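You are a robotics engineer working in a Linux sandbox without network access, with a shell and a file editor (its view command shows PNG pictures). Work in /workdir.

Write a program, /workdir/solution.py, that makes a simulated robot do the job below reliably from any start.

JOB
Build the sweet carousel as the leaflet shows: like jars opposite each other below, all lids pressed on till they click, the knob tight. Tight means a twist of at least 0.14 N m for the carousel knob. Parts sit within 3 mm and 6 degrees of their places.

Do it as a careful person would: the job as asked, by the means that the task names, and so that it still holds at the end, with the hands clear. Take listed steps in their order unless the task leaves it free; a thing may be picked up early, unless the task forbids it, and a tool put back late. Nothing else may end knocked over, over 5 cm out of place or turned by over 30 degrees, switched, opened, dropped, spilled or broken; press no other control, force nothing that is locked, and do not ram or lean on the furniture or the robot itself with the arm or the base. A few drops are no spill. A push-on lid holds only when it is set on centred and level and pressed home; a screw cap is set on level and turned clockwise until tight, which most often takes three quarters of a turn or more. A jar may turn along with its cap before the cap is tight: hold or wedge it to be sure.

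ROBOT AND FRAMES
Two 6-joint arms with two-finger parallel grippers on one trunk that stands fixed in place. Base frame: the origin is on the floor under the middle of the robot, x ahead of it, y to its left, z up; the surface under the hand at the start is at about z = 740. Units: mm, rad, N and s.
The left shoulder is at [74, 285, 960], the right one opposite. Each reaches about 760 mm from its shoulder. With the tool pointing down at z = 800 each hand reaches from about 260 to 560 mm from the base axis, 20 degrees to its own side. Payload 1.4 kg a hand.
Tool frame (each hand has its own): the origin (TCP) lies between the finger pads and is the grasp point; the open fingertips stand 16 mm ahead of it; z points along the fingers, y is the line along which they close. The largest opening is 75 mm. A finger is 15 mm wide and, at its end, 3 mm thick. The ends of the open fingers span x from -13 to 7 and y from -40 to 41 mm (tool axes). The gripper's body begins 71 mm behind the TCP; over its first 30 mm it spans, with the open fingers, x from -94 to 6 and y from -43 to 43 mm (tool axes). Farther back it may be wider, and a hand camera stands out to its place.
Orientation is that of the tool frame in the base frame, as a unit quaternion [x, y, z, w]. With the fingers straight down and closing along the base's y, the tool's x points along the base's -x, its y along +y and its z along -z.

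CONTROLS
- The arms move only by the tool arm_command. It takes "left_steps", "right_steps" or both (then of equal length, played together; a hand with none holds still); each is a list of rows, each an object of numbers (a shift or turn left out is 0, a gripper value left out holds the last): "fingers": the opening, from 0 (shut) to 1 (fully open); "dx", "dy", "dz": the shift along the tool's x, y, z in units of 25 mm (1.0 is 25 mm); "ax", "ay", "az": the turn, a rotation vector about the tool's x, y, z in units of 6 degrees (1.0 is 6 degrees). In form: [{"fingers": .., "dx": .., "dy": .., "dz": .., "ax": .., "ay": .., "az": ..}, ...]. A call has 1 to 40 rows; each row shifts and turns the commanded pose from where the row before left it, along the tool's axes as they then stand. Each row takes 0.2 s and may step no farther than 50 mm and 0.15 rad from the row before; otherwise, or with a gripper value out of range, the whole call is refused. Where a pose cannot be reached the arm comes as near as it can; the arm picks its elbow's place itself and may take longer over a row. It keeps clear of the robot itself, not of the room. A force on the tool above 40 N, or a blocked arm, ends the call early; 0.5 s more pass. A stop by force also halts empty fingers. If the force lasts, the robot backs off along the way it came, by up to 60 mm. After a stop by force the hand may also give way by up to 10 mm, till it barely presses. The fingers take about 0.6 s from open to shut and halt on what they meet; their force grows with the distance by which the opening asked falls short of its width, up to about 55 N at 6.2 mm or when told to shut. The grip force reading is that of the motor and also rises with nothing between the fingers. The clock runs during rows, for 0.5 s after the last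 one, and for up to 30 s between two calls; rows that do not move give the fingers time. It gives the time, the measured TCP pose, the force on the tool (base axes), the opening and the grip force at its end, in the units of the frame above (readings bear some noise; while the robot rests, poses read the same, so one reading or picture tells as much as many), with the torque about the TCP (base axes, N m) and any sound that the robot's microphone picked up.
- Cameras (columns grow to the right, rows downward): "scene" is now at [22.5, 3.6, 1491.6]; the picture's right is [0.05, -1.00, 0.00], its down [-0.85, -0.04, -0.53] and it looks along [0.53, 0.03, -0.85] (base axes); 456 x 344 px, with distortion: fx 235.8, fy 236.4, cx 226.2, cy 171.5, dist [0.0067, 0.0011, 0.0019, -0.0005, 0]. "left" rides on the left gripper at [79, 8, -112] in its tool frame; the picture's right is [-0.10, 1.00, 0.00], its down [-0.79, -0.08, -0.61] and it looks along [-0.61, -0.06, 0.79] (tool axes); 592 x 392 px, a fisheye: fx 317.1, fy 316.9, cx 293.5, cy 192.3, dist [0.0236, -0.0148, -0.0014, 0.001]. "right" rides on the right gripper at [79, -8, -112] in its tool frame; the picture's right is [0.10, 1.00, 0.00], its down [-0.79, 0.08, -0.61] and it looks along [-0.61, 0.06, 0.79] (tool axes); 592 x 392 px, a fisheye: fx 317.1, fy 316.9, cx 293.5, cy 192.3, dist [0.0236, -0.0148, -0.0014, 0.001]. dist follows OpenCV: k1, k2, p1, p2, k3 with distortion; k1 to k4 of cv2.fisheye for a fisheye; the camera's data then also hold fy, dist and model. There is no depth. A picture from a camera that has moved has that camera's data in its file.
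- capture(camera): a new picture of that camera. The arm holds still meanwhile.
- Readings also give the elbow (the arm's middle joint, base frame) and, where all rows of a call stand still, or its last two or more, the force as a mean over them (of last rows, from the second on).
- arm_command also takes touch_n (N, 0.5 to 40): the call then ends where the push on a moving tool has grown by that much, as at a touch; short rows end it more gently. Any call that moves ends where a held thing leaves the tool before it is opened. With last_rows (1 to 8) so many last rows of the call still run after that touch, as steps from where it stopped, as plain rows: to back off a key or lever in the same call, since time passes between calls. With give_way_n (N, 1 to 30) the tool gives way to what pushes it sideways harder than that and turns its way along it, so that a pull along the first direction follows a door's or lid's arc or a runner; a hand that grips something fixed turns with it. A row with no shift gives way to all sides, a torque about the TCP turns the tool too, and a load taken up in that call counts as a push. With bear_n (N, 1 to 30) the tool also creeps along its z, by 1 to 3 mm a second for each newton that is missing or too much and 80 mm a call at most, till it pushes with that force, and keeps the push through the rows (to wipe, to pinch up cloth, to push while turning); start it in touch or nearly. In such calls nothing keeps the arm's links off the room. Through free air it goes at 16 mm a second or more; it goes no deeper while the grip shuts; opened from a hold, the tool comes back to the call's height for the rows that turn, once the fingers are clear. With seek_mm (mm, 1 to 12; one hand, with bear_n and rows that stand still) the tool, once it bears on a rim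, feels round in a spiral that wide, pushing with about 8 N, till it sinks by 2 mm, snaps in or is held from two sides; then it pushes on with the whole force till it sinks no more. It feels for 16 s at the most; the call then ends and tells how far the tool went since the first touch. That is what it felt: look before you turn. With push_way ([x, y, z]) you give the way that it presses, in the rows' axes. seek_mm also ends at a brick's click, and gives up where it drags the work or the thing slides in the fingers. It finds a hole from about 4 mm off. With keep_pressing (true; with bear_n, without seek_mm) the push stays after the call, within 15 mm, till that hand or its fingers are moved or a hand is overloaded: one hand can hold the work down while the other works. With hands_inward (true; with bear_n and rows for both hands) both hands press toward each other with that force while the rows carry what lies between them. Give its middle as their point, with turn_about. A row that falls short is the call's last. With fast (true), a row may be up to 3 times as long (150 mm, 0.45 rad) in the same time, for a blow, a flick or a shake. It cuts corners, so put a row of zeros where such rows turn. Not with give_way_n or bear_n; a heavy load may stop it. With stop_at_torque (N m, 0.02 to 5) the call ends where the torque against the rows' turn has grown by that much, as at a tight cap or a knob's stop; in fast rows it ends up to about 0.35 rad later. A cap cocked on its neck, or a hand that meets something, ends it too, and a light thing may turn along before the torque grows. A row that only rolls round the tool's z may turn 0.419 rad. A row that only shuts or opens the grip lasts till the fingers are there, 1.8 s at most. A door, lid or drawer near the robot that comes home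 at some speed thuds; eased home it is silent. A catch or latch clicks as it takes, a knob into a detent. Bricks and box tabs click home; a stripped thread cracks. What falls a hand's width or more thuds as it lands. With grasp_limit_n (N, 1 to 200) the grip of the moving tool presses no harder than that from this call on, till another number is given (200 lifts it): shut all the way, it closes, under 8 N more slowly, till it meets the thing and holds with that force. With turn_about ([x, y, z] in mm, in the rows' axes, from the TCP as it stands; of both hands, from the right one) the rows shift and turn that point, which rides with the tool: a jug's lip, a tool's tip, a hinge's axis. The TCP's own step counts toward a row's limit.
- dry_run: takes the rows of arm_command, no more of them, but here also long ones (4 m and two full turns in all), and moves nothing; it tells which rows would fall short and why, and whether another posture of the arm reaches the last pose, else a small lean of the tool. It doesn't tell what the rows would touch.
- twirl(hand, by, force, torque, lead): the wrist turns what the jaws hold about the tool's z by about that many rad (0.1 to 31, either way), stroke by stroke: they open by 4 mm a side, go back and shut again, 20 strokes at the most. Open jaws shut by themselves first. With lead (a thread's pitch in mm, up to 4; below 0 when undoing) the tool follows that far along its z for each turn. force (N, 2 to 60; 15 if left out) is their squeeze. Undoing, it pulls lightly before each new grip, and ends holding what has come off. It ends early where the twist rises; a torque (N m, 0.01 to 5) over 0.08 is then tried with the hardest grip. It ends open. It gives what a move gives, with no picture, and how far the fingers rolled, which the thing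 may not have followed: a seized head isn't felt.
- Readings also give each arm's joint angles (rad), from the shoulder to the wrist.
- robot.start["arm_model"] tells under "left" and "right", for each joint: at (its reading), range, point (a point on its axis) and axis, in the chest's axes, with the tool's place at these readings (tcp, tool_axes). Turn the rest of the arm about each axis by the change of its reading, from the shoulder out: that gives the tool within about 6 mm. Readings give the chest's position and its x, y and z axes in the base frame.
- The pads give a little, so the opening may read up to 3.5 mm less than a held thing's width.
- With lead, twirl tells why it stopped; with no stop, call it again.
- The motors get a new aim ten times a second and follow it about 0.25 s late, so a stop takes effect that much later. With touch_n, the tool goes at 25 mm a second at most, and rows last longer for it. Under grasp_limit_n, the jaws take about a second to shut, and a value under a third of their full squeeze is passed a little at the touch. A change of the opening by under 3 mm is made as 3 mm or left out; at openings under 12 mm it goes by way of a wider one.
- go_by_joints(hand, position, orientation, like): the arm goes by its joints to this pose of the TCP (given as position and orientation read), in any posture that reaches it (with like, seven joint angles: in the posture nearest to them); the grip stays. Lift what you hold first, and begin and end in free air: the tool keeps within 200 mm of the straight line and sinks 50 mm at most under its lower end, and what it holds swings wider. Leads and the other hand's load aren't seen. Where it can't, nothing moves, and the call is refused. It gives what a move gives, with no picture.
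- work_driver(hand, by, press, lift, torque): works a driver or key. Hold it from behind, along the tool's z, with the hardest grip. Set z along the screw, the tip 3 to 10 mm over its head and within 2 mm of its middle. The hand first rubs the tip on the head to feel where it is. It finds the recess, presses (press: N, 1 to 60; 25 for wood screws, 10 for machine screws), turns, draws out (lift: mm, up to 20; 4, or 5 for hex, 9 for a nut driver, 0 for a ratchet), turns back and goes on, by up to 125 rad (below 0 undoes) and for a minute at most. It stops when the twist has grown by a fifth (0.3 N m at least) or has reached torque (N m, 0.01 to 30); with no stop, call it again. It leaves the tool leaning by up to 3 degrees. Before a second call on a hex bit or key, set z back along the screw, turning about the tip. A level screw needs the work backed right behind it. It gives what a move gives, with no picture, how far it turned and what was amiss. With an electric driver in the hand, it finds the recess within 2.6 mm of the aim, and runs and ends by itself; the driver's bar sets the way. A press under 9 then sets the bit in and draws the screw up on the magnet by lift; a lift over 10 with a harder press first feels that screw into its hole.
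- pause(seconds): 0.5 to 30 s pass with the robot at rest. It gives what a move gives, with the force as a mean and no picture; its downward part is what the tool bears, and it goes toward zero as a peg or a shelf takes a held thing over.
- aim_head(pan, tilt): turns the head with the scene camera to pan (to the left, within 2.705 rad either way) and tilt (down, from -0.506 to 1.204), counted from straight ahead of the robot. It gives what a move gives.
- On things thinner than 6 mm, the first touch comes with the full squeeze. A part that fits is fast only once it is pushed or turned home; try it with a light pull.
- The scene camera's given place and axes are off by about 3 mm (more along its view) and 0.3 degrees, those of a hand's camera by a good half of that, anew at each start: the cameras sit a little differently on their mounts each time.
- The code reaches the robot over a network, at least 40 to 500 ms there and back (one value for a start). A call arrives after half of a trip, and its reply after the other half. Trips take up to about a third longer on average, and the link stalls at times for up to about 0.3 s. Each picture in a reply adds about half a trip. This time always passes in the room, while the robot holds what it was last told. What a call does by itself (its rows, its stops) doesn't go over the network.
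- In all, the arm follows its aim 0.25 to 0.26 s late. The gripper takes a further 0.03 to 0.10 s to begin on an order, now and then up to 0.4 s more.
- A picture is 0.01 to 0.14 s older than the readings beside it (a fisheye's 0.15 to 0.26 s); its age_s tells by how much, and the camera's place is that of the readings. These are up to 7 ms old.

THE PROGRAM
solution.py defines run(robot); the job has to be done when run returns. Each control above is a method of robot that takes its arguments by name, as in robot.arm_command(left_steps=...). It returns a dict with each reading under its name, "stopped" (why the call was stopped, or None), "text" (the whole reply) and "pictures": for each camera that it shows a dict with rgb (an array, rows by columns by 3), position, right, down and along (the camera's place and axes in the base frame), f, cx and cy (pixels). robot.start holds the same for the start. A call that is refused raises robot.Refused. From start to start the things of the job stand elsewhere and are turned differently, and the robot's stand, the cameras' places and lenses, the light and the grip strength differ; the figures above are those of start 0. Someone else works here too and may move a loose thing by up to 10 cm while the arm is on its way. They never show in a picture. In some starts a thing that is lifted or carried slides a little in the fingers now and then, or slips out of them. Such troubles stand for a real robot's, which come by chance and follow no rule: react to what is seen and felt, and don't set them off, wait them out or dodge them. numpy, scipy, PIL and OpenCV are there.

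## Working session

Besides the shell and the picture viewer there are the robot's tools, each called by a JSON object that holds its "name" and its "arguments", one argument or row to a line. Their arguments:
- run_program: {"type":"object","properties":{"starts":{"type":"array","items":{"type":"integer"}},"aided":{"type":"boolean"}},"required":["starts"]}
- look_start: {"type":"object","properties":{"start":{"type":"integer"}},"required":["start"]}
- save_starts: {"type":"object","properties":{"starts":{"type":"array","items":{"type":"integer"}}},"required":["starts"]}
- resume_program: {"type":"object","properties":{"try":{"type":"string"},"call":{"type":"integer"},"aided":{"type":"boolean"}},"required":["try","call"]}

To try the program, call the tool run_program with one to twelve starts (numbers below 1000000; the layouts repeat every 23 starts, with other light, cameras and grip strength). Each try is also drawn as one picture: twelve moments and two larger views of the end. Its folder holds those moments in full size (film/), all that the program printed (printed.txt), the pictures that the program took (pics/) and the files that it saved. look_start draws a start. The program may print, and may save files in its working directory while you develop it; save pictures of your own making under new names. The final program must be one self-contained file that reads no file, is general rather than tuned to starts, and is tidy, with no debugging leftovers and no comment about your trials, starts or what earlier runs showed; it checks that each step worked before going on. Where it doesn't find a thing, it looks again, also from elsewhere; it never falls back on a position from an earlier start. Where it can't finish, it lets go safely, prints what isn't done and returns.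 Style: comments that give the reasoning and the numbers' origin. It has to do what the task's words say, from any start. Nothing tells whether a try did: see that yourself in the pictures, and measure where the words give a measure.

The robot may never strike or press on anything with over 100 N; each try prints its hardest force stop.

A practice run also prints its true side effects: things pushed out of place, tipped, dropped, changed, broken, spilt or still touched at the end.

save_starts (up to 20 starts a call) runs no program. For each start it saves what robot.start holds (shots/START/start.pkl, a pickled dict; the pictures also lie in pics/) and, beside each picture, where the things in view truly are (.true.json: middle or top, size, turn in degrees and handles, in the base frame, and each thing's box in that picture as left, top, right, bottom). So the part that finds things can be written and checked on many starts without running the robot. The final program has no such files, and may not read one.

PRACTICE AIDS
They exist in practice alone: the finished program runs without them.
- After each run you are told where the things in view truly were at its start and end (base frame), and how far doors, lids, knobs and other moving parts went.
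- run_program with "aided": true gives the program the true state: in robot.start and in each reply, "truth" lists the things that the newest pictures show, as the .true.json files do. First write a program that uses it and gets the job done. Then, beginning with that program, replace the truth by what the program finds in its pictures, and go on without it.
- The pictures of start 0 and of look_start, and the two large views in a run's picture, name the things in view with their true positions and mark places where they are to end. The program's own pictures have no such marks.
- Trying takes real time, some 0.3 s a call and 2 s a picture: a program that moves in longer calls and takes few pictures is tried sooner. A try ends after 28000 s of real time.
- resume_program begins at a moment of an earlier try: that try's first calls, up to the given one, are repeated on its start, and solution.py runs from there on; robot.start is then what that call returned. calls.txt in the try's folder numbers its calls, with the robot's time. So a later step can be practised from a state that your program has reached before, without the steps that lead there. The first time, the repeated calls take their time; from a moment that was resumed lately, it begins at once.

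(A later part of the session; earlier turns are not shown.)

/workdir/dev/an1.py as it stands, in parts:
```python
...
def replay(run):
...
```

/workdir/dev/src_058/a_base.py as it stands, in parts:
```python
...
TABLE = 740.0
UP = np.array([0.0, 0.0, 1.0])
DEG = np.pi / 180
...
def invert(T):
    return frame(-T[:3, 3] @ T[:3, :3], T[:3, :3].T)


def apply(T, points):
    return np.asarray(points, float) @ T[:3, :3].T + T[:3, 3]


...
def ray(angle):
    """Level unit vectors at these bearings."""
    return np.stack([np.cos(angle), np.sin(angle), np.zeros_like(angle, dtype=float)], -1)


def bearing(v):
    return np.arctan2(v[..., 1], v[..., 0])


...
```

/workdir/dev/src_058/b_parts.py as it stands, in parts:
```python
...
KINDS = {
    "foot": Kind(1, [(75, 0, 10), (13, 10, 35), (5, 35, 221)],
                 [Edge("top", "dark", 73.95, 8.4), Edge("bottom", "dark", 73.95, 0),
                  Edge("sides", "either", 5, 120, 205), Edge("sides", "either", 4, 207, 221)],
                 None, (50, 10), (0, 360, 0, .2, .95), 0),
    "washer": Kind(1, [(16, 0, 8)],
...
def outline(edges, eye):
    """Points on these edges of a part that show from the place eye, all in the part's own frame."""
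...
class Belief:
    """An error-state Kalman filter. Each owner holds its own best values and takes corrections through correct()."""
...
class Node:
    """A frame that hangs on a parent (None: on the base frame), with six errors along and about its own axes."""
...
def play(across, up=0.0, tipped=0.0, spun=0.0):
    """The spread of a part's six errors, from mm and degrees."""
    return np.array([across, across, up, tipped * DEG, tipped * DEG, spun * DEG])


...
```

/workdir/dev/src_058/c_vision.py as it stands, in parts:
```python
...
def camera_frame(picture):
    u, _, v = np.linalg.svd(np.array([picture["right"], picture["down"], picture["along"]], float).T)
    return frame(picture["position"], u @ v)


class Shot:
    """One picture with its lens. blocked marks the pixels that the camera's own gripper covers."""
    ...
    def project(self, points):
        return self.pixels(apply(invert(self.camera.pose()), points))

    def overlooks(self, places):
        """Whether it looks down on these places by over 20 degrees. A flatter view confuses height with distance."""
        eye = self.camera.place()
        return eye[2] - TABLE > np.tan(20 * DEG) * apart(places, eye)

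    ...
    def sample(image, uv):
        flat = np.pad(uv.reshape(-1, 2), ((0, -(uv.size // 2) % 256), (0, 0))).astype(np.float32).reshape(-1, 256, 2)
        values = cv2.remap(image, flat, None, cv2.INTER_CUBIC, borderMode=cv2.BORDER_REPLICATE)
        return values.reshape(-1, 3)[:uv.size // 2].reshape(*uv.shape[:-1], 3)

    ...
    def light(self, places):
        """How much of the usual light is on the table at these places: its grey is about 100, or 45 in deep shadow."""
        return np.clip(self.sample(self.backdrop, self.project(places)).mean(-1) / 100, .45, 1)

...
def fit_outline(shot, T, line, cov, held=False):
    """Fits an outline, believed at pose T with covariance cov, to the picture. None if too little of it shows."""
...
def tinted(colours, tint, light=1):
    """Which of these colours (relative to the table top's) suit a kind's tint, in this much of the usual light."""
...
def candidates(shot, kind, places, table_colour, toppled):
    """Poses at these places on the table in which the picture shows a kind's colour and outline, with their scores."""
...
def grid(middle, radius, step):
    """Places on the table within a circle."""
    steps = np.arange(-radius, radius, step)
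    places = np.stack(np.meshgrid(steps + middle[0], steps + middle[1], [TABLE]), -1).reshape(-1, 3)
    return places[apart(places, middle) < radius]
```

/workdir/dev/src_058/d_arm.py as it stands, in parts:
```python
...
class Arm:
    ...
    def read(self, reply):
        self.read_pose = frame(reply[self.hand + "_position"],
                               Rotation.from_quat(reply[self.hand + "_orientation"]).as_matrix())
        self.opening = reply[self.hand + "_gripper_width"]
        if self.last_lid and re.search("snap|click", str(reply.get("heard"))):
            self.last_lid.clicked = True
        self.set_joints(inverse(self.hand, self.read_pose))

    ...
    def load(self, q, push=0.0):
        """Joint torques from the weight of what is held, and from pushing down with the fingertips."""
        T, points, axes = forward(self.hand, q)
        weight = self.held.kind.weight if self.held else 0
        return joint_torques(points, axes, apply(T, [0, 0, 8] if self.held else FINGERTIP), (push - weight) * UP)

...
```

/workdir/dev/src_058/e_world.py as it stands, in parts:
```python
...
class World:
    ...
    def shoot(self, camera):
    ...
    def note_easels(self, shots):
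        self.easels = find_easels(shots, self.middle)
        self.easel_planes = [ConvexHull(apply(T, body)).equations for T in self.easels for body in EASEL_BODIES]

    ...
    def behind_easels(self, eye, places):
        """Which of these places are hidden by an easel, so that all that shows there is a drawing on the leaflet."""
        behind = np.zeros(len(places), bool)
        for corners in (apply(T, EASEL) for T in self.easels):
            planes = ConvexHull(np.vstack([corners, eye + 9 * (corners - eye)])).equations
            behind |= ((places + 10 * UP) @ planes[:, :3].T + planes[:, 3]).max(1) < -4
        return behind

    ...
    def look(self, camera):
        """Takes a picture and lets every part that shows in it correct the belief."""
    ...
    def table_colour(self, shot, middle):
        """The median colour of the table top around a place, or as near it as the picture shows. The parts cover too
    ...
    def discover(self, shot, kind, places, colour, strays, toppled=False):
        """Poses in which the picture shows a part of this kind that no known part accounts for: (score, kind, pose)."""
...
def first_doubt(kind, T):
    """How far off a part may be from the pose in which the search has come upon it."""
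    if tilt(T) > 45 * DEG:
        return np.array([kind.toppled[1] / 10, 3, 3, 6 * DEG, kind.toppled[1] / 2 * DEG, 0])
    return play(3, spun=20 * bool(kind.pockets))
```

View /workdir/v/a.png

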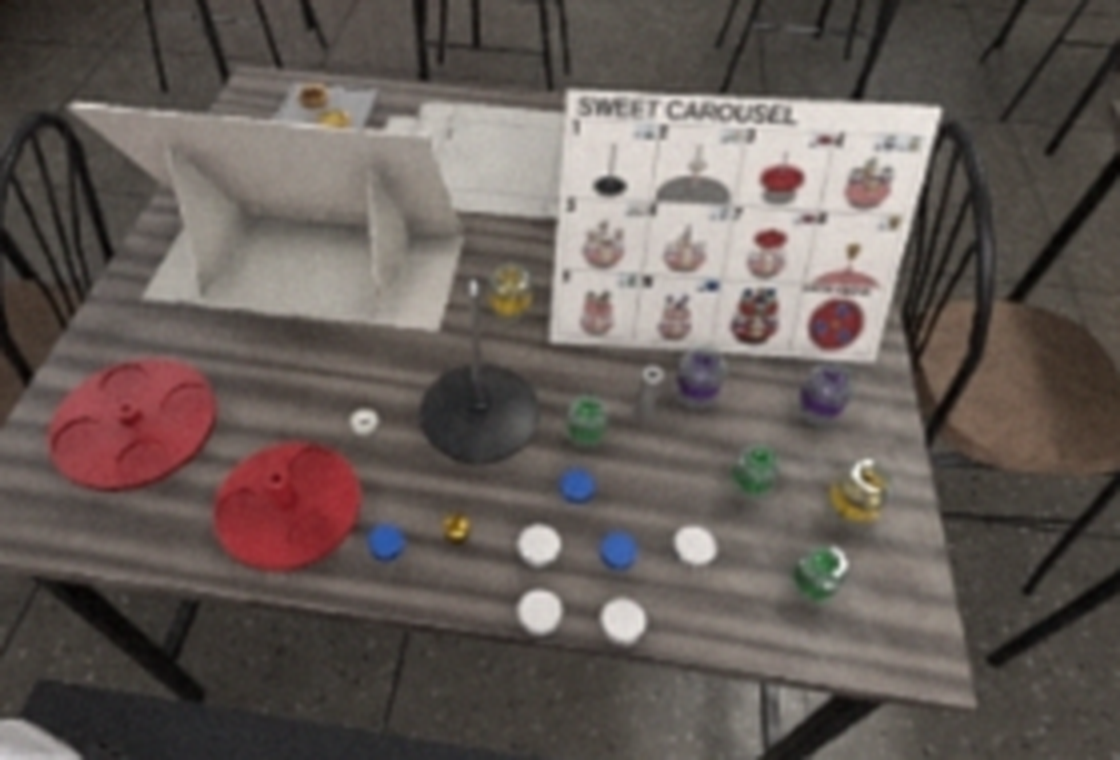

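View /workdir/v/b.png

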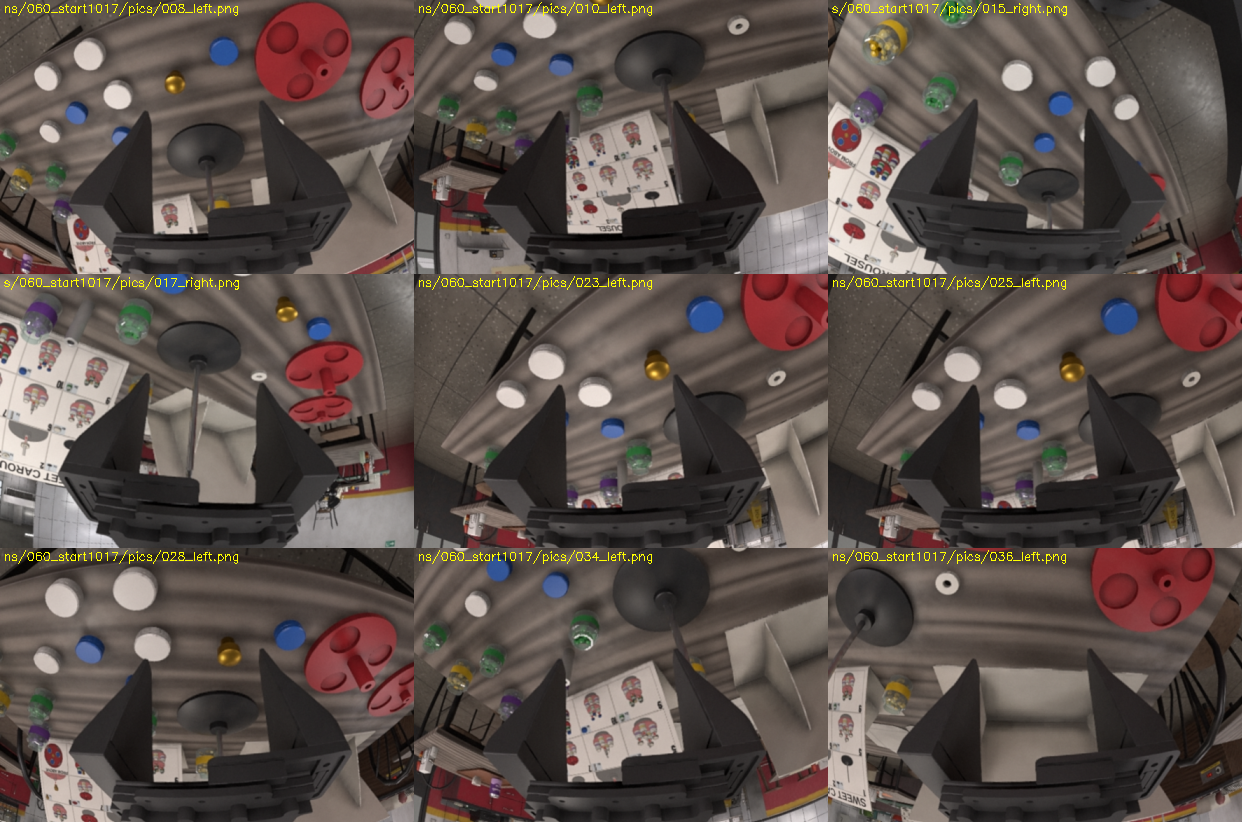

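```bash
cd /workdir && sed -n 1,215p src/h_job.py; cat dev/surv.py; cat build.sh
```

```text
# ---------------------------------------------------------------- the job

# How far the hand may lean. Tipped backward, it lifts its camera over the robot's plate, for parts that stand by it.
EASY_LEANS = np.array([32, 38, 44, 50, 53, 56]) * DEG
LEANS = np.r_[EASY_LEANS, np.array([25, 60, 15, 64, 68, 0, -15]) * DEG, STRETCH]
LIDS = ("white lid", "blue lid")
HEMMED_IN = 2.5         # the strain of a pick with about 5 mm to spare
# Heights above the foot's underside: the top of the threaded stud, and the spindle's shoulder below it.
STUD_TOP, SHOULDER = 221.0, 208.0
# The knob rests 4 mm down on the stud and is tight with its underside about on the shoulder.
KNOB_REST, KNOB_PITCH = STUD_TOP - 4, 1.25
POCKET_FLOOR, POCKET_DEPTH = 3.0, 7.0
LID_DEPTH = 7.6         # how far a lid comes down over its jar: 7 mm when set on, 8.3 when pressed home
TIPS_APART = 14.0       # the opening for pressing with both fingertips


class Job(Hands):
    def fitted(self, *names):
        return [part for name in names for part in self.world.named(name) if part.fitted]

    def facing(self, arm, tier, place):
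        """The turn of a tier that brings this place on it to the side nearest the arm."""
        return wrap(bearing(shoulder(arm.hand) - tier.place()) - bearing(place - tier.place()))

    def far_round(self, arm, tier, place):
        """A cost for working far round a tier, where the spindle and the jars get between the camera and the place."""
        return (self.facing(arm, tier, place) / (100 * DEG)) ** 4

    @staticmethod
    def bother(angle):
        """What turning a tier by this angle costs, on the scale of the planner's strain."""
        return 1 + .4 * abs(angle) if angle else 0

    # -- from the table into a seat

    def settings(self, arm, part, seats):
        """For each lean, the best (cost, seat, turn of its tier) for this arm to set such a part into."""
        options = {lean: [] for lean in LEANS}
        tier, ways = seats[0].tier(), [(seats, 0)]
        if tier:
            seat = min(seats, key=lambda seat: abs(self.facing(arm, tier, seat.place())))
            if abs(self.facing(arm, tier, seat.place())) > 20 * DEG:
                ways.append(([seat], self.facing(arm, tier, seat.place())))
        for some, angle in ways:
            with (tier or part).turned(angle):
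                planner = self.planner(arm)
                for seat, lean in itertools.product(some, LEANS):
                    strain = planner.setting(part, usual_hold(part.kind, lean), seat)[0]
                    strain += self.far_round(arm, tier, seat.place()) if tier else 0
                    options[lean].append((strain + self.bother(angle), seat, angle))
        return {lean: cheapest(options[lean]) for lean in LEANS}

    def plans(self, parts, seats):
        """Ways to get on with these like parts, each a cost and an action with its arguments."""
        picks, sets = {}, {}
        for arm in self.arms:
            planner = self.planner(arm)
            for lean, setting in self.settings(arm, parts[0], seats).items():
                # At a middling lean the hand's camera sees both the sides and the tops of things.
                unease = ((lean - 38 * DEG) / (35 * DEG)) ** 2
                picks[arm, lean] = cheapest((planner.pick(part, lean)[0] + unease + part.grudge(arm, lean), part)
                                            for part in parts)
                sets[arm, lean] = setting[0] + unease, *setting[1:]
        for (arm, lean), (cost, part) in picks.items():
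            more, seat, angle = sets[arm, lean]
            action = (self.turn_tier, seat.tier(), angle) if angle else (self.bring, arm, part, lean, seat)
            yield cost + more, *action
        # A part that no single hold can bring to its seat is first stood where a better hold can be had.
        giver = min(picks, key=lambda key: picks[key][0])
        taker = min((key for key in sets if 0 < key[1] <= 50 * DEG), key=lambda key: sets[key][0])
        yield picks[giver][0] + sets[taker][0] + 2.5, self.hand_on, picks[giver][1], *giver, *taker

    def advance(self, seats):
        """Does the next thing toward fitting one more part. seats lists, for each kind, the seats that it may take."""
        self.find(seats)
        for part in self.world.parts:
            if part.fallen() and part.origin:
                # A closer look may show that it hasn't fallen after all.
                return self.find([part.name])
            if part.fallen():
                return self.stand_up(part) if part.lies() else self.lay_down(part)
        if any(self.make_room(part) for part in self.movable() if part.name not in seats):
            return
        waiting = [part for name in seats for part in self.world.named(name) if not part.fitted]
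        # A part that sits badly blocks its seat, so it is set anew first.
        waiting = [part for part in waiting if part.seat] or waiting
        kinds = {part.name: [other for other in waiting if other.name == part.name] for part in waiting}
        cost, action, *arguments = cheapest(plan for name in kinds for plan in self.plans(kinds[name], seats[name]))
        if cost < np.inf:
            action(*arguments)
        elif not self.clear_way(waiting[0]):
            # All that is left is to look again, as it may have been misjudged.
            part, arm = waiting[0], self.nearest_arms(waiting[0].place())[0]
            if part.seat:
                return self.confirm(arm, part)
            self.peek(arm, part.place())
            raise Trouble(f"no arm can bring the {part.name} to its place")

    def movable(self):
        """The parts that may be stood elsewhere on the table for a while; four attempts are the most for each."""
        return [part for part in self.world.on_table() if part.kind.grip and not part.fallen() and part.moves < 4]

    def easiest_pick(self, part, *until, gone=()):
        """The least strain of taking a part, with the heading, the arm and the lean for it."""
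        return cheapest((*planner.pick(part, lean, gone=gone), planner.arm, lean)
                        for planner in (self.planner(arm, *until) for arm in self.arms) for lean in LEANS)

    def make_room(self, part):
        """Moves a part that is wanted later, if the growing carousel would hem it in. True if something was moved."""
        later = [self.planner(arm, part.name) for arm in self.nearest_arms(part.place())]
        if any(planner.pick(part, lean)[0] < HEMMED_IN for lean in LEANS for planner in later):
            return False
        now, later = self.easiest_pick(part)[0], self.easiest_pick(part, part.name)[0]
        return self.move_aside(part) if now + 1 < later else later == np.inf and self.clear_way(part)

    def clear_way(self, part):
        """Moves the neighbour that is most in the way of taking a part, if it is the neighbours that prevent it."""
        others = [other for other in self.movable() if other is not part]
        strain, heading, arm, lean = self.easiest_pick(part, gone=others)
        if strain + 1 >= self.easiest_pick(part)[0]:
            return False
        return self.unblock(arm, grasp_pose(part.place(), part.kind, heading, lean), part.kind, others)

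    def unblock(self, arm, T, kind, others):
        """Moves the one of these parts that is most in the way of the hand at T."""
        hand = as_blobs(np.vstack(arm.balls(T, open_width(kind))))
        other = min(others, key=lambda other: gaps(hand, np.array(part_blobs(other, other.pose()))).min())
        return self.move_aside(other, hand[hand[:, 2] - hand[:, 5] < CLUTTER_TOP + 10])

    def move_aside(self, part, shunned=()):
        strain, _, arm, lean = self.easiest_pick(part)
        if strain < np.inf:
            self.hand_on(part, arm, lean, self.nearest_arms(self.world.named("foot")[0].place())[0], 38 * DEG, shunned)
        return strain < np.inf

    def hand_on(self, part, arm, lean, taker, its_lean, shunned=()):
        part.moves += 1
        seat = self.free_spot(arm, part, usual_hold(part.kind, lean), 0.0, taker, its_lean, shunned)
        if seat is None:
            part.attempts.append((arm, lean))
            raise Trouble(f"there is no free spot for the {part.name}")
        self.bring(arm, part, lean, seat)

    def bring(self, arm, part, lean, seat):
        part.attempts.append((arm, lean))
        heading = self.planner(arm).pick(part, lean)[1]
        # A tier is heavy for its narrow hub. At full stretch the pads meet a part short of its middle, where a hard
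        # grip would squeeze it away.
        force = 200 if part.kind.pockets else 15 if lean == STRETCH else 35
        if self.take(arm, part, lambda: grasp_pose(part.place(), part.kind, heading, lean), force):
            self.deliver(arm, part, seat)

    def deliver(self, arm, part, seat):
        arm.last_lid = part if part.name in LIDS and seat.host else None
        for tries_left in (2, 1, 0):
            try:
                self.lower(arm, seat)
                if part.name == "knob" and seat.host:
                    self.start_thread(arm, seat)
                break
            except Trouble as trouble:
                holds = self.still_holds(arm)
                # What slips out right over its seat has most likely dropped into it.
                if not holds and seat.host and apart(part.place(), seat.place()) < 5:
                    break
                if not holds or not tries_left:
                    raise
                print(f"Once more, as {trouble}.")
        self.let_go(arm, seat)
        if seat.host:
            self.confirm(arm, part)

    # -- standing up what has fallen over

    def side_grasps(self, part, gone=()):
        """The hand takes a lying part lengthwise, and stands it up by changing its own lean. The ways to do so, best
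        first, each (cost, arm, lean with the part upright, tool pose in the part's frame, tip at letting go)."""
        kind, lying, ways = part.kind, tilt(part.pose()), []
        # A squat jar tipped by 25 degrees falls onto its bottom; its limit is 42. The other parts must stand straight.
        most_tip = (25 if kind.glass else 4) * DEG
        # The camera must clear the table: see grasp_pose.
        most_lean = 60 * DEG + np.arcsin((kind.grip[2] - 30) / 156)
        leans, rolls = np.arange(-30, 61, 6) * DEG, np.arange(-30, 31, 15) * DEG
        for arm in self.arms:
            planner = self.planner(arm)
            for end, lean, roll in itertools.product((1, -1), leans, rolls):
                upright = lean + end * lying
                grasp = frame(R=turn(2, roll + np.pi * (end < 0))) @ invert(side_hold(kind, upright))
                T = part.pose() @ grasp
                cost = planner.strain([T, hovering(kind, T)], (open_width(kind), 0), touched=(part, "table"), gone=gone)
                if cost == np.inf or arm.lowest(T, open_width(kind)) < TABLE + 1:
                    continue
                cost += (roll / (25 * DEG)) ** 2 + part.grudge(arm, upright)
                tip = np.clip(upright - np.clip(upright, 0, most_lean), -most_tip, most_tip)
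                if -40 * DEG < upright - tip < most_lean + DEG:
                    unease = (tip / most_tip) ** 2 + (min(upright - tip, 0) / (25 * DEG)) ** 2
                    ways.append((cost + unease, arm, upright, grasp, tip))
                # Failing that, it is laid down again where the arm is more nimble.
                ways.append((cost + 15 + (lean / (40 * DEG) - .6) ** 2, arm, upright, grasp, end * lying))
        return sorted(ways, key=lambda way: way[0])

    def stand_up(self, part):
        hopeless = set()
        for _, arm, lean, grasp, tip in self.side_grasps(part):
            seat = (arm, lean, tip) not in hopeless and self.free_spot(arm, part, side_hold(part.kind, lean), tip)
            if seat:
                part.attempts.append((arm, lean))
                if self.take(arm, part, lambda: part.pose() @ grasp):
                    self.deliver(arm, part, seat)
                return
            hopeless.add((arm, lean, tip))
        others = self.movable()
        if not any(self.unblock(arm, part.pose() @ grasp, part.kind, others)
# replays the first five looks of recorded surveys: which parts are found, and which phantoms arise
import sys,re
exec(open('/workdir/dev/replay.py').read())
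World.look=_look
class TAP:
    say=staticmethod(lambda *a:0)
class Stub:
    def __init__(s,start): s.start=start; s.r=None
    def capture(s,**k): return s.r
    def pause(s,**k): return s.last
exec(os.environ.get('PATCH',''))
runs={}
for d in sorted(glob.glob('/workdir/runs/0*_start*')):
    k=int(d.split('start')[1])
    if os.path.exists(d+'/trace.txt') and 'LAYOUT' in open(d+'/trace.txt').read() and int(d.split('/')[-1][:3])>=30: runs[k]=d
NAME['nylon washer']='washer'
import collections; UNS=collections.Counter(); tot=np.zeros(4,int); OUT={}
for k in sorted(runs)[int(sys.argv[1])::2]:
    if len(sys.argv)>2 and str(k) not in sys.argv[2:]: continue
    d=runs[k]; cf='/workdir/v/sv_%03d.pkl'%k
    if not os.path.exists(cf):
        L=pickle.load(open(d+'/log.pkl','rb'))
        lay=eval(re.search(r'LAYOUT (.*)',open(d+'/trace.txt').read())[1]); T=[(n,np.array(p)) for n,p in lay]
        tr=[(NAME.get(t['name']),np.array(t['centre'][:2])) for n,_,r in L[:45] for t in r.get('truth') or []]
        T=[t for t in tr if t[0]]+T
        pickle.dump((L[:24],T),open(cf,'wb'))
    L,T=pickle.load(open(cf,'rb')); T=[t for t in T if k!=130 or t[0]!='sleeve' or t[1][1]>0]; R=Stub(L[0][2]); w=World(R); n_hand=0; first=None; ph=set(); hist=[]
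    real=lambda p:any(n==p.name and apart(q,p.place())<25 for n,q in T)
    for n,kk,r in L[1:22]:
        if n in('arm_command','pause'):
            R.last=r
            for a in w.arms.values(): a.read(r)
        if n=='capture':
            c=kk['camera']; R.r=r
            if first is None:
                if c!='scene': break
                first=w.shoot(c); ef='/workdir/v/se_%03d.pkl'%k
                if not os.path.exists(ef): pickle.dump(find_easels([first],w.middle),open(ef,'wb'))
                find_easels_,find_easels=find_easels,lambda *a:pickle.load(open(ef,'rb')); w.note_easels([first]); find_easels=find_easels_
            elif c=='scene': continue
            w.look(c); n_hand+=c!='scene'
            ph|={(p.name,*(p.place()[:2]/30).round().astype(int)*30) for p in w.parts if not p.lost and not real(p)}
            hist.append(sum(not p.lost and real(p) for p in w.parts))
            if n_hand==4: break
    if first is None: continue
    sure=sum(not p.lost and real(p) and not p.origin for p in w.parts); left=[p.name for p in w.parts if not p.lost and not real(p)]
    UNS.update(p.name for p in w.parts if not p.lost and real(p) and p.origin); left=[p.name+'?'*bool(p.origin) for p in w.parts if not p.lost and not real(p)]
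    tot+=[hist[0],hist[-1],sure,len(ph)]; OUT[k]=hist,sure,ph,left
    if ph or hist[-1]<20: builtins.print(k,hist,sure,[(n,int(x),int(y)) for n,x,y in ph],left,flush=True)
builtins.print(len(OUT),'first, last, sure, phantoms',tot,UNS)
#!/bin/bash
# build.sh [tail]: joins the modules; with a tail, the development harness is added
cd /workdir; cat src/*.py > solution.py
if [ -n "$1" ]; then cat dev/tap.py dev/xp.py dev/$1.py >> solution.py; fi
python -m py_compile solution.py && wc -l solution.py
```

```bash
cd /workdir && grep -n "def jar" -A32 src/b_parts.py | head -70; grep -n "^KINDS" -B3 -A50 src/b_parts.py | head -90
```

```text
43:def jar(count, mix, hues, radius, height, label, weight):
44-    edges = [Edge("low", mix, radius, label[0]), Edge("high", mix, radius, label[1]),
45-             Edge("sides", mix, radius, *label)]
46-    glass = [Edge("bottom", "either", radius - 1, 0), Edge("sides", "either", radius - 8, height - 10, height),
47-             Edge("top", "either", radius - 8, height)]
48-    return Kind(count, [(radius, 0, height - 11), (radius - 6, height - 11, height)], edges,
49-                (radius, .45 * height, height - 22), (radius, np.mean(label)), (*hues, .2, .3, 3.5), weight,
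50-                toppled=(90, 1), glass=glass)
51-
52-
53-def disc(mix, radius, height):
54-    return [Edge("top", mix, radius, height), Edge("bottom", mix, radius, 0), Edge("sides", mix, radius, 0, height)]
55-
56-
57-# In the order of the leaflet.
58-KINDS = {
59-    "foot": Kind(1, [(75, 0, 10), (13, 10, 35), (5, 35, 221)],
60-                 [Edge("top", "dark", 73.95, 8.4), Edge("bottom", "dark", 73.95, 0),
61-                  Edge("sides", "either", 5, 120, 205), Edge("sides", "either", 4, 207, 221)],
62-                 None, (50, 10), (0, 360, 0, .2, .95), 0),
63-    "washer": Kind(1, [(16, 0, 8)],
64-                   disc("light", 15.9, 8) + [Edge("crease", "light", 16.1, 8), Edge("hole", "light", 5.4, 8)],
65-                   (16, 1.5, 3), (11, 8), (0, 360, 0, 1.3, 9), 0.1),
66-    "large tier": tier(97.6, 30, 4, 64.0, 28.2, 13, 2.6),
67-    "grape jar": jar(2, "purple", (240, 290), 27, 69, (21.7, 40.7), 1.15),
68-    "lemon jar": jar(2, "yellow", (42, 75), 27, 69, (21.7, 40.7), 1.15),
69-    "white lid": Kind(4, [(22, 0, 15)],
70-                      [Edge("top", "light", 21.35, 15), Edge("crease", "light", 21.9, 13.8),
71-                       Edge("bottom", "light", 22, 0), Edge("sides", "light", 22, 0, 14)],
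72-                      (22, 3, 10), (0, 15), (0, 360, 0, 1.3, 9), 0.1),
73-    "sleeve": Kind(1, [(11, 0, 75)],
74-                   [Edge("rim", "light", 11, 75), Edge("hole", "light", 5.3, 75),
75-                    Edge("sides", "either", 11, 0, 75), Edge("bottom", "either", 11, 0), Edge("top", "either", 11, 75)],
55-
56-
57-# In the order of the leaflet.
58:KINDS = {
59-    "foot": Kind(1, [(75, 0, 10), (13, 10, 35), (5, 35, 221)],
60-                 [Edge("top", "dark", 73.95, 8.4), Edge("bottom", "dark", 73.95, 0),
61-                  Edge("sides", "either", 5, 120, 205), Edge("sides", "either", 4, 207, 221)],
62-                 None, (50, 10), (0, 360, 0, .2, .95), 0),
63-    "washer": Kind(1, [(16, 0, 8)],
64-                   disc("light", 15.9, 8) + [Edge("crease", "light", 16.1, 8), Edge("hole", "light", 5.4, 8)],
65-                   (16, 1.5, 3), (11, 8), (0, 360, 0, 1.3, 9), 0.1),
66-    "large tier": tier(97.6, 30, 4, 64.0, 28.2, 13, 2.6),
67-    "grape jar": jar(2, "purple", (240, 290), 27, 69, (21.7, 40.7), 1.15),
68-    "lemon jar": jar(2, "yellow", (42, 75), 27, 69, (21.7, 40.7), 1.15),
69-    "white lid": Kind(4, [(22, 0, 15)],
70-                      [Edge("top", "light", 21.35, 15), Edge("crease", "light", 21.9, 13.8),
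71-                       Edge("bottom", "light", 22, 0), Edge("sides", "light", 22, 0, 14)],
72-                      (22, 3, 10), (0, 15), (0, 360, 0, 1.3, 9), 0.1),
73-    "sleeve": Kind(1, [(11, 0, 75)],
74-                   [Edge("rim", "light", 11, 75), Edge("hole", "light", 5.3, 75),
75-                    Edge("sides", "either", 11, 0, 75), Edge("bottom", "either", 11, 0), Edge("top", "either", 11, 75)],
76-                   (11, 45, 60), (8, 75), (0, 360, 0, .8, 9), 0.5, toppled=(90, 1),
77-                   beyond=[Edge("sides", "either", 11, -30, -8), Edge("sides", "either", 11, 83, 105)]),
78-    "small tier": tier(81.8, 60, 3, 53.1, 24.2, 30, 2.0),
79-    "knob": Kind(1, [(8.3, 0, 17), (13.5, 17, 32)],
80-                 [Edge("dome", "brass", 13.3, 28.7, 33.3), Edge("sides", "brass", 13.7, 17.5, 28),
81-                  Edge("bottom", "brass", 8.5, 0), Edge("sides", "brass", 8.7, 0, 14)],
82-                 (13.5, 15, 24), (5, 28), (25, 60, .4, .3, 4), 0.5, toppled=(80, 7)),
83-    "mint jar": jar(3, "green", (115, 170), 23, 57, (17.4, 32.7), 0.7),
84-    "blue lid": Kind(3, [(19, 0, 14.5)], disc("blue", 18.6, 14.4), (19, 3, 10), (0, 14.4), (205, 238, .35, .6, 5), 0.1),
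85-}
86-# The knob is top-heavy, so after a tumble it may stand on its head. It is then taken for a part of another shape.
87-UPTURNED = {
88-    "knob": KINDS["knob"]._replace(
89-        solids=[(13.5, 0, 15), (8.3, 15, 32)], grip=(13.5, 3, 8), patch=(13.3, 8),
90-        edges=[Edge("top", "brass", 8.6, 32), Edge("bottom", "brass", 13.5, 2.5),
91-               Edge("sides", "brass", 13.7, 2.5, 13.5), Edge("top", "brass", 13.9, 14.3),
92-               Edge("sides", "brass", 8.7, 23, 32), Edge("hole", "light", 4.4, 32)]),
93-}
94-
95-Outline = namedtuple("Outline", "points along outward mix length edge")
96-
97-
98-def outline(edges, eye):
99-    """Points on these edges of a part that show from the place eye, all in the part's own frame."""
100-    pieces = []
101-    for index, edge in enumerate(edges):
102-        if edge.form == "sides":
103-            n = max(2, int((edge.z_top - edge.z) / 5))
104-            graze = np.arccos(min(1, edge.radius / (np.hypot(eye[0], eye[1]) + 1e-9)))
105-            out = np.repeat(ray(bearing(eye) + np.array([graze, -graze])), n, 0)
106-            points = edge.radius * out + np.outer(np.tile(np.linspace(edge.z, edge.z_top, n + 2)[1:-1], 2), UP)
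107-            along, shows, length = 0 * out + UP, np.full(2 * n, graze > 1), (edge.z_top - edge.z) / (n + 1)
108-        else:
```

```bash
cd /workdir && cat dev/replay.py | head -40; grep -n "def find\b" -A62 src/g_hands.py src/h_job.py | cut -d- -f3- | head -110; grep -n "def survey" -A42 src/h_job.py | cut -d- -f2-; cat runs/060_start1017/pics/036_left.json | head -c 700
```

```text
# usage: exec after setting RUN; gives Rep (a robot that feeds the logged replies) and the harness
import glob,os,pickle
os.makedirs('/tmp/rep',exist_ok=True); os.chdir('/tmp/rep')
exec(compile(''.join(open(f).read() for f in sorted(glob.glob('/workdir/src/*.py'))+['/workdir/dev/tap.py','/workdir/dev/xp.py']),'sol','exec'))
class End(Exception): pass
class Rep:
    class Refused(Exception): pass
    def __init__(s,run,upto=10**9): s.L=pickle.load(open(glob.glob(f'/workdir/runs/{run}*/log.pkl')[0],'rb')); s.start=s.L[0][2]; s.i=0; s.upto=upto
    def __getattr__(s,name):
        def f(**k):
            s.i+=1
            if s.i>=len(s.L) or s.i>s.upto or s.L[s.i][0]!=name: raise End((s.i,name))
            return s.L[s.i][2]
        return f
src/g_hands.py:106:    def find(self, names):
        """Looks about till all parts of these kinds are known."""
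        world, views = self.world, self.views()
        while self.absent(names):
            if next(views, self) is self:
                # The next search is less choosy.
                world.ghosts.clear()
                world.upset, world.proof = True, .5
                raise Trouble("can't find the " + ", ".join(self.absent(names)))
            # A find that no closer look bears out would keep the real part from being looked for.
            for part in [part for part in world.parts if part.name in names]:
                for aside in (0, .7):
                    if part.origin:
                        self.peek_at(part, aside)
                if part.origin:
                    world.lose(part)

    def survey(self):
        """Finds the parts. Seeing them through its own camera from two sides also calibrates each arm."""
        world = self.world
        self.unfold()
        shots = [world.shoot("scene")]
        world.note_easels(shots)
        world.look("scene")
        for arm in self.arms:
            places = sorted((part.place() for part in world.parts), key=lambda place: apart(place, shoulder(arm.hand)))
            nearest = np.mean(places[:8] or [world.middle], 0)
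            for place, slope, aside in ((nearest, 60 * DEG, .3), (world.middle + 40 * UP, 38 * DEG, 0)):
                shot = self.peek(arm, place, 330, slope, aside)
                if shot:
                    # The picture is kept, so its camera must not move on with the arm.
                    shot.camera = Node(Belief(), None, shot.camera.pose(), np.zeros(6))
                    shots.append(shot)
        world.note_easels(shots)
        try:
            self.find(KINDS)
        except Trouble as trouble:
            print(f"Starting although it {trouble}.")
        places = np.vstack([grid(world.middle, 60, 30), *(part.place() for part in world.on_table())])
        world.area = ConvexHull(places[:, :2]).equations

    def look_afresh(self):
        """Finds the loose parts anew, in case one is mistaken for another. The arms still avoid where they were."""
        for arm in self.arms:
            self.park(arm)
        self.world.upset = True
        for part in self.world.on_table():
            self.world.lose(part)
        self.find(KINDS)

    # -- taking

    def reach(self, arm, part, grasp):
        """Brings the open fingers round a part; grasp() gives the tool's pose for where the part is believed to be.
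        False if it turns out to stand elsewhere, so that a new plan is needed."""
        world, kind, planner, planned = self.world, part.kind, self.planner(arm), part.place()
        T = grasp()
        # In a narrow place the fingers open less, sharing the room between their inner and outer sides.
        opening = open_width(kind, max((11, 9, 7, 5), key=lambda spare: min(
            spare, planner.room(T, open_width(kind, spare), touched=(part, "table")) + 2)))
        # The first look is from above all the clutter, since things may have been moved meanwhile.
        rise = max(CLUTTER_TOP + 15 - TABLE - kind.grip[1] * (not part.lies()), hover_height(kind) + 20)
        back = rise * T[:3, 2] * [1, 1, 0] / T[2, 2] - 15 * ray(heading_of(T))
{"position": [411.1, 365.8, 1008.1], "right": [-0.1547, 0.9876, -0.0275], "down": [0.5606, 0.1107, 0.8206], "along": [0.8135, 0.1116, -0.5708], "f": 317.1, "cx": 293.5, "cy": 192.3, "fy": 316.9, "dist": [0.0236, -0.0148, -0.0014, 0.001], "model": "fisheye", "age_s": 0.231}
```

{"name": "save_starts", "arguments": {
  "starts": [1017]
}}

```text
shots/1017: start.pkl, pics/000_scene.true.json, pics/000_right.true.json, pics/000_left.true.json
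```

```bash
cd /workdir && cat > dev/p1017.py <<'E'
import sys,json
exec(open('/workdir/dev/replay.py').read())
World.look=_look
class TAP:
    say=staticmethod(lambda *a:0)
from PIL import Image
def pic(run,n):
    d=json.load(open(f'/workdir/runs/{run}/pics/{n}.json')); d['rgb']=np.array(Image.open(f'/workdir/runs/{run}/pics/{n}.png').convert('RGB')); return d
class Stub:
    def __init__(s,start): s.start=start; s.r=None
    def capture(s,**k): return s.r
P=builtins.print
np.set_printoptions(precision=2,suppress=True)
run='060_start1017'
R=Stub(pickle.load(open('/workdir/shots/1017/start.pkl','rb'))); w=World(R)
World.arms_in=lambda s,shot:np.array([[0,0,0,1.]])
R.r={'pictures':{'scene':pic(run,'004_scene')}}
first=w.shoot('scene'); w.note_easels([first]); P([(T[:2,3],bearing(T[:3,0])/DEG) for T in w.easels])
R.r={'pictures':{'scene':pic(run,'005_scene')}}
shot=w.look('scene')
for p in w.parts: P(p.name,p.place(),p.sighting and p.sighting.share)
kind=KINDS['lemon jar']
def probe(shot,x=np.array([760.,120,TABLE])):
    places=grid(x,15,3); eye=shot.camera.place()
    P('overlooks',shot.overlooks(places).mean(),'behind',w.behind_easels(eye,places).mean())
    col=w.table_colour(shot,w.middle); P('colour',col,'light',shot.light(x))
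    out,up=kind.patch; uv=shot.project(places+out*ray(bearing(eye-places))+up*UP)
    c=shot.sample(shot.image,uv)/col
    P('tint',tinted(c,kind.tint,shot.light(places)).mean(), np.median(cv2.cvtColor(np.float32(c)[None],cv2.COLOR_RGB2HSV)[0],0))
    for score,place,T in candidates(shot,kind,places,col,False):
        uv = shot.project(place + (kind.radius + 16) * ray(np.arange(24) * 15 * DEG))
        ring = shot.sample(shot.image, uv) / col
        around = tinted(ring, (0, 360, 0, .5, 2.6), shot.light(place)).mean()
        line = outline(kind.edges, apply(invert(T), eye)); line.mix[:] /= shot.light(place)
        doubt = first_doubt(kind, T) * [1, 1, 1, 1, 1, 0] + play(0, .5)
        seen = fit_outline(shot, T, line, np.diag(doubt ** 2))
        P('cand',score,place,'around',around,seen and (seen.share,seen.length))
    P([(s,T[:3,3]) for s,k,T in w.discover(shot,kind,places,col,[])])
probe(shot)
for n in ('018_scene','031_scene','065_scene','155_scene'):
    R.r={'pictures':{'scene':pic(run,n)}}; P(n); probe(w.shoot('scene'))
for n in ('036_left','034_left','039_left'):
    d=pic(run,n); P(n); probe(Shot(d,Node(Belief(),None,camera_frame(d),np.zeros(6))))
E
OMP_NUM_THREADS=1 python dev/p1017.py; grep -n "def views" -A40 src/g_hands.py
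```

```text
[(array([ 840.84, -142.64]), np.float64(3.2156072573663717)), (array([785.34, 427.36]), np.float64(179.21560725736637))]
large tier [503.57 553.65 740.  ] 0.8090607954673597
small tier [419.06 327.73 740.  ] 0.7233487733582442
foot [582.   132.51 740.  ] 0.8721758308088635
blue lid [387.37 203.77 740.  ] 1.0
blue lid [492.42   2.23 740.  ] 1.0
blue lid [416.32 -51.66 740.  ] 1.0
grape jar [ 656.   -284.19  740.  ] 0.9313172084359944
grape jar [ 657.89 -132.29  740.  ] 0.9038691330370534
lemon jar [ 514.37 -310.23  740.  ] 0.9308558765165792
lemon jar [768.29 122.34 740.  ] 0.8947843413129848
mint jar [ 529.83 -197.77  740.  ] 0.6536792513069516
mint jar [570.81   0.3  740.  ] 0.6662650345329935
white lid [332.13  24.83 740.  ] 1.0
white lid [408.34  35.38 740.  ] 1.0
white lid [335.61 -61.65 740.  ] 1.0
white lid [ 432.89 -133.32  740.  ] 0.7469068783102004
washer [544.45 271.18 740.  ] 1.0
overlooks 1.0 behind 0.0
colour [87.91 83.17 77.41] light 0.9195505
tint 0.9855072463768116 [47.16  0.51  1.42]
cand 0.6617903724404044 [769. 123. 740.] around 1.0 (np.float64(0.8947830093719272), np.float64(27.370623499066518))
[]
018_scene
overlooks 1.0 behind 0.0
colour [77.69 72.46 67.99] light 0.6903411
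tint 0.9565217391304348 [47.5   0.48  1.55]
cand 0.7273432062837134 [769. 123. 740.] around 1.0 (np.float64(0.9156287571895337), np.float64(27.371092029695923))
[]
031_scene
overlooks 1.0 behind 0.0
colour [87.86 82.67 77.4 ] light 0.9129273
tint 0.9855072463768116 [47.23  0.5   1.5 ]
cand 0.6674768894196976 [769. 123. 740.] around 1.0 (np.float64(0.894778895418648), np.float64(27.375393523626688))
[]
065_scene
overlooks 1.0 behind 0.0
colour [88.9  84.49 78.84] light 0.9057611
tint 0.9565217391304348 [46.81  0.54  1.51]
cand 0.7417769768049062 [769. 123. 740.] around 1.0 (np.float64(0.9189096525132201), np.float64(31.535840373620054))
[]
155_scene
overlooks 1.0 behind 0.0
colour [101.42  70.21  65.24] light 0.9104229
tint 0.21739130434782608 [80.42  0.48  1.61]
cand 0.69436368981497 [766. 123. 740.] around 0.9166666666666666 (np.float64(0.939215981752639), np.float64(31.389245852511486))
[]
036_left
overlooks 1.0 behind 0.0
colour [66.06 61.97 60.68] light 0.8417411
tint 0.0 [31.81  0.11  1.47]
[]
034_left
overlooks 1.0 behind 0.0
colour [78.28 71.22 65.72] light 0.6801763
tint 0.17391304347826086 [65.41  0.07  0.93]
[]
039_left
overlooks 1.0 behind 0.0
colour [121.01  80.18  75.91] light 0.9269447
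tint 0.0 [173.66   0.26   1.35]
[]
79:    def views(self):
80-        """Looks at the table from one side after another, pausing after each."""
81-        world = self.world
82-        yield world.look("scene")
83-        for aside, part in itertools.product((0, .7), world.parts):
84-            if part.lost:
85-                yield self.peek_at(part, aside)
86-        for arm in self.arms:
87-            self.park(arm)
88-        yield world.look("scene")
89-        for arm in self.arms:
90-            own = bearing(world.middle - shoulder(arm.hand))
91-            for off, radius in ((0, 600), (.6, 550), (1.2, 400), (0, 330), (-.6, 500)):
92-                place = shoulder(arm.hand) + radius * ray(own - SIDE[arm.hand] * off)
93-                yield self.peek(arm, np.r_[place[:2], TABLE], 330, 55 * DEG)
94-            self.park(arm)
95-        pan, down = self.robot.start["head pan, tilt"]
96-        for aside in (.6, -.6):
97-            self.robot.aim_head(pan=pan + aside, tilt=down)
98-            world.look("scene")
99-            yield self.robot.aim_head(pan=pan, tilt=down)
100-
101-    def absent(self, names):
102-        """Those of these kinds of which a part is missing, or has been found but not yet borne out."""
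103-        return [name for name in names if KINDS[name].count > sum(
104-            not part.lost and not part.origin for part in self.world.named(name))]
105-
106-    def find(self, names):
107-        """Looks about till all parts of these kinds are known."""
108-        world, views = self.world, self.views()
109-        while self.absent(names):
110-            if next(views, self) is self:
111-                # The next search is less choosy.
112-                world.ghosts.clear()
113-                world.upset, world.proof = True, .5
114-                raise Trouble("can't find the " + ", ".join(self.absent(names)))
115-            # A find that no closer look bears out would keep the real part from being looked for.
116-            for part in [part for part in world.parts if part.name in names]:
117-                for aside in (0, .7):
118-                    if part.origin:
119-                        self.peek_at(part, aside)
```

```bash
cd /workdir && sed -n 1,78p src/g_hands.py; cat tr.sh; ./build.sh t8
```

```text
# ---------------------------------------------------------------- looking about, taking and setting down

class Hands:
    """The basic skills. One arm works at a time while the other waits at its own side."""

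    def __init__(self, robot):
        self.robot, self.world = robot, World(robot)
        self.arms = list(self.world.arms.values())

    def planner(self, arm, *until):
        return Planner(self.world, arm, *until)

    # -- moving about

    def rest_pose(self, arm):
        """Folded and swung outward, where the arm hides nothing from the head."""
        side, ahead = -SIDE[arm.hand], bearing(self.world.middle)
        angle = side * (1.15 + max(side * ahead, 0))
        return frame(shoulder(arm.hand) + 240 * ray(angle) + 45 * UP, attitude(angle, 0))

    def park(self, arm):
        if arm.short_of(self.rest_pose(arm)) > 40:
            arm.follow(self.planner(arm).route(self.rest_pose(arm), arm.opening))

    def travel(self, arm, goal, opening=None):
        for other in self.arms:
            if other is not arm:
                self.park(other)
        for tolerance in (8, 8, 12):
            arm.follow(self.planner(arm).route(goal, max(arm.opening, opening or 0)), opening)
            if arm.short_of(goal) < tolerance:
                return
        raise Trouble(f"the {arm.hand} arm doesn't get where it is sent")

    def unfold(self):
        """Before anything is known, each hand draws back above the spindle's height, and only then swings aside."""
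        for arm in self.arms:
            start, rest = arm.pose(), self.rest_pose(arm)
            angle = bearing(start[:3, 3] - shoulder(arm.hand))
            back = frame(shoulder(arm.hand) + 240 * ray(angle) + 45 * UP, start[:3, :3])
            arm.follow(arm.swing([start, back, rest], 35))

    def withdraw(self, arm, *touched):
        """Draws the open fingers back and up, clear of what they were at."""
        start, planner = arm.pose(), self.planner(arm)
        ways = [up * UP - back * ray(heading_of(start))
                for back, up in ((45, 45), (20, 50), (60, 20), (0, 50), (50, 0))]
        strains = [planner.strain([shifted(start, u * way) for u in (.5, 1)], arm.opening, touched=touched)
                   for way in ways]
        arm.move(shifted(start, ways[np.argmin(strains + .3 * np.arange(len(ways)))]), step=20)

    # -- finding

    def peek(self, arm, place, distance=300, slope=45 * DEG, aside=0.0):
        """Looks at a place with a hand's camera, from about this far and this steeply, if the arm can."""
        planner, own = self.planner(arm), bearing(place - shoulder(arm.hand))
        options, offs, mores = [], np.arange(-60, 61, 20) * DEG, np.array([0, -12, 12, -24]) * DEG
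        for off, more, further in itertools.product(offs, mores, (0, 50, 100)):
            # The middle of the free view lies 22 degrees ahead of the tool's z.
            R = attitude(own + aside + off, max(68 * DEG - slope - more, 0))
            sight = np.cos(slope + more) * ray(own + aside + off) - np.sin(slope + more) * UP
            eye = place - (distance + further) * sight
            options.append((abs(off) + 2 * abs(more) + further / 150, frame(eye - R @ arm.mount[:3, 3], R)))
        poses = (T for _, T in sorted(options, key=lambda option: option[0])
                 if T[2, 3] > CLUTTER_TOP + 40 and arm.room_in_joints(T) > .1 and planner.room(T, FULL_OPENING) > 35)
        for T in itertools.islice(poses, 3):
            with suppress(Trouble):
                self.travel(arm, T, FULL_OPENING)
                return self.world.look(arm.hand)

    def nearest_arms(self, place):
        return sorted(self.arms, key=lambda arm: apart(place, shoulder(arm.hand)))

    def peek_at(self, part, aside):
        return self.peek(self.nearest_arms(part.place())[0], part.place(), 260, 55 * DEG, aside)

#!/bin/bash
# tr.sh run from to : compact trace
f=$(ls -d /workdir/runs/$1*)/trace.txt
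awk -v a=${2:-0} -v b=${3:-9999} '{n=substr($1,2)+0} n>=a&&n<=b' $f | grep -v LAYOUT | grep -v 'look [a-z]*  n' | sed 's/  */ /g; s/\[ /[/g; s/ \]/]/g' | cut -c1-150
2738 solution.py
```

{"name": "run_program", "arguments": {
  "starts": [1017],
  "aided": true
}}

```text
start 1017: the program ran to its end; ended at 828 s after 317 calls; force stops 0; side effects: none; picture: runs/062_start1017/film.png
truly, at the start (base frame, mm): carousel foot middle [577.0, 131.0, 850.0], turned -85.0 degrees; nylon washer middle [541.0, 268.0, 744.0], turned -108.0 degrees; large carousel tier middle [500.0, 548.0, 755.0], turned -11.0 degrees; lemon drop jar middle [760.0, 120.0, 774.0], turned 173.0 degrees; grape drop jar middle [651.0, -133.0, 774.0], turned -84.0 degrees; lemon drop jar middle [508.0, -308.0, 774.0], turned -53.0 degrees; grape drop jar middle [648.0, -284.0, 774.0], turned -95.0 degrees; small carousel tier middle [415.0, 325.0, 770.0], turned -88.0 degrees; mint drop jar middle [567.0, -2.0, 768.0], turned -101.0 degrees; mint drop jar middle [407.0, -258.0, 768.0], turned -152.0 degrees; mint drop jar middle [526.0, -198.0, 768.0], turned -174.0 degrees; spindle sleeve middle [610.0, -70.0, 777.0], turned -144.0 degrees; large jar lid middle [429.0, -133.0, 747.0], turned 130.0 degrees; large jar lid middle [331.0, -61.0, 747.0], turned -70.0 degrees; large jar lid middle [328.0, 25.0, 747.0], turned -174.0 degrees; large jar lid middle [404.0, 35.0, 747.0], turned -12.0 degrees
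truly, at the end (base frame, mm): carousel foot middle [577.0, 131.0, 850.0], turned -85.0 degrees; large carousel tier middle [578.0, 131.0, 798.0], turned -54.0 degrees; lemon drop jar middle [760.0, 120.0, 774.0], turned 173.0 degrees; grape drop jar middle [651.0, -133.0, 774.0], turned -84.0 degrees; lemon drop jar middle [508.0, -308.0, 774.0], turned -53.0 degrees; grape drop jar middle [648.0, -284.0, 774.0], turned -95.0 degrees; small carousel tier middle [481.0, 358.0, 770.0], turned -87.0 degrees; mint drop jar middle [567.0, -2.0, 768.0], turned -101.0 degrees; mint drop jar middle [407.0, -258.0, 768.0], turned -152.0 degrees; mint drop jar middle [526.0, -198.0, 768.0], turned -174.0 degrees; spindle sleeve middle [610.0, -70.0, 777.0], turned -144.0 degrees; large jar lid middle [429.0, -133.0, 747.0], turned 130.0 degrees; large jar lid middle [331.0, -61.0, 747.0], turned -70.0 degrees; large jar lid middle [328.0, 25.0, 747.0], turned -174.0 degrees; large jar lid middle [404.0, 35.0, 747.0], turned -12.0 degrees; small jar lid middle [383.0, 202.0, 747.0], turned 12.0 degrees
53 156s Starting although it can't find the lemon jar.
146 360s Trying again, as can't find the lemon jar.
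176 436s Trying again, as can't find the lemon jar.
206 511s Trying again, as can't find the lemon jar.
257 678s Trying again, as can't find the lemon jar.
287 753s Trying again, as can't find the lemon jar.
317 828s GIVING UP can't find the lemon jar
317 828s end
```

```bash
cd /workdir && awk '{n=substr($1,2)+0} n<=60' runs/062_start1017/trace.txt | grep -v LAYOUT | sed 's/  */ /g; s/\[ /[/g; s/ \]/]/g' | cut -c1-260 | head -70
```

```text
[4 10s] look scene lt0:0.8/0*999 st0:0.7/0*999 ff0:0.9/0*999 bl0:1.0/0*999 bl1:1.0/0*999 bl2:1.0/0*999 gj0:0.9/0*999 gj1:0.9/0*999 lj0:0.9/0*999 lj1:0.9/0*999 mj0:0.7/0*999 mj1:0.8/0*999 wl0:1.0/0*999 wl1:1.0/0*999 wl2:1.0/0*999 wl3:0.7/0*999 ww0:1.0/0*999 n 1
[6 22s] look left mj2:1.0/0*999 kk0:1.0/0*999 n 14
[8 26s] look left gj1:0.0/0 n 12
[11 40s] look right n 11
[13 44s] look right n 9
[14 44s] look scene ss0:0.6/0*999 n 14
[14 44s] lose lj1[765 122 740]
[17 61s] lose ss0[378 107 740]
[17 61s] look left ss0:0.0/1! n 11
[19 64s] look left n 11
[21 67s] look left n 13
[23 74s] look scene n 17
[25 83s] look left gj1:0.0/0 wl3:1.0/8 n 11
[27 88s] look left n 4
[27 88s] lose lj1[763 122 740]
[29 93s] look left n 3
[31 99s] look left n 10
[33 104s] look left ss0:0.9/0*293 n 12
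[36 120s] look right n 13
[38 122s] look right n 10
[38 122s] lose lj1[763 122 740]
[40 127s] look right n 9
[42 131s] look right n 6
[44 136s] look right n 16
[46 140s] look right lt0:0.0/0 n 8
[49 150s] look scene lj1:0.7/0*54 n 19
[50 152s] lose lj1[820 131 740]
[52 154s] look scene n 19
[53 156s] PRINT Starting although it can't find the lemon jar.
[53 156s] CHECKPOINT 0
[53 156s] bring left ww0[542 270 740] 50 seat[579 133 775]
[55 165s] look left st0:0.9/0*73 n 4
[55 165s] reach left miss [119.5 -1. -87.4] hd 52 down 50 q3 1.89 err[1.4 2.3 0.] t0
[55 165s] hand_on ww0[542 270 740] left 25 left 50
[55 165s] bring left ww0[542 270 740] 25 seat[510 -83 740]
[57 174s] look left n 14
[59 177s] look left n 11
[60 179s] reach left miss [1. 0.2 -0.2] hd -41 down 25 q3 1.62 err[1.3 2.3 0.] t0
```

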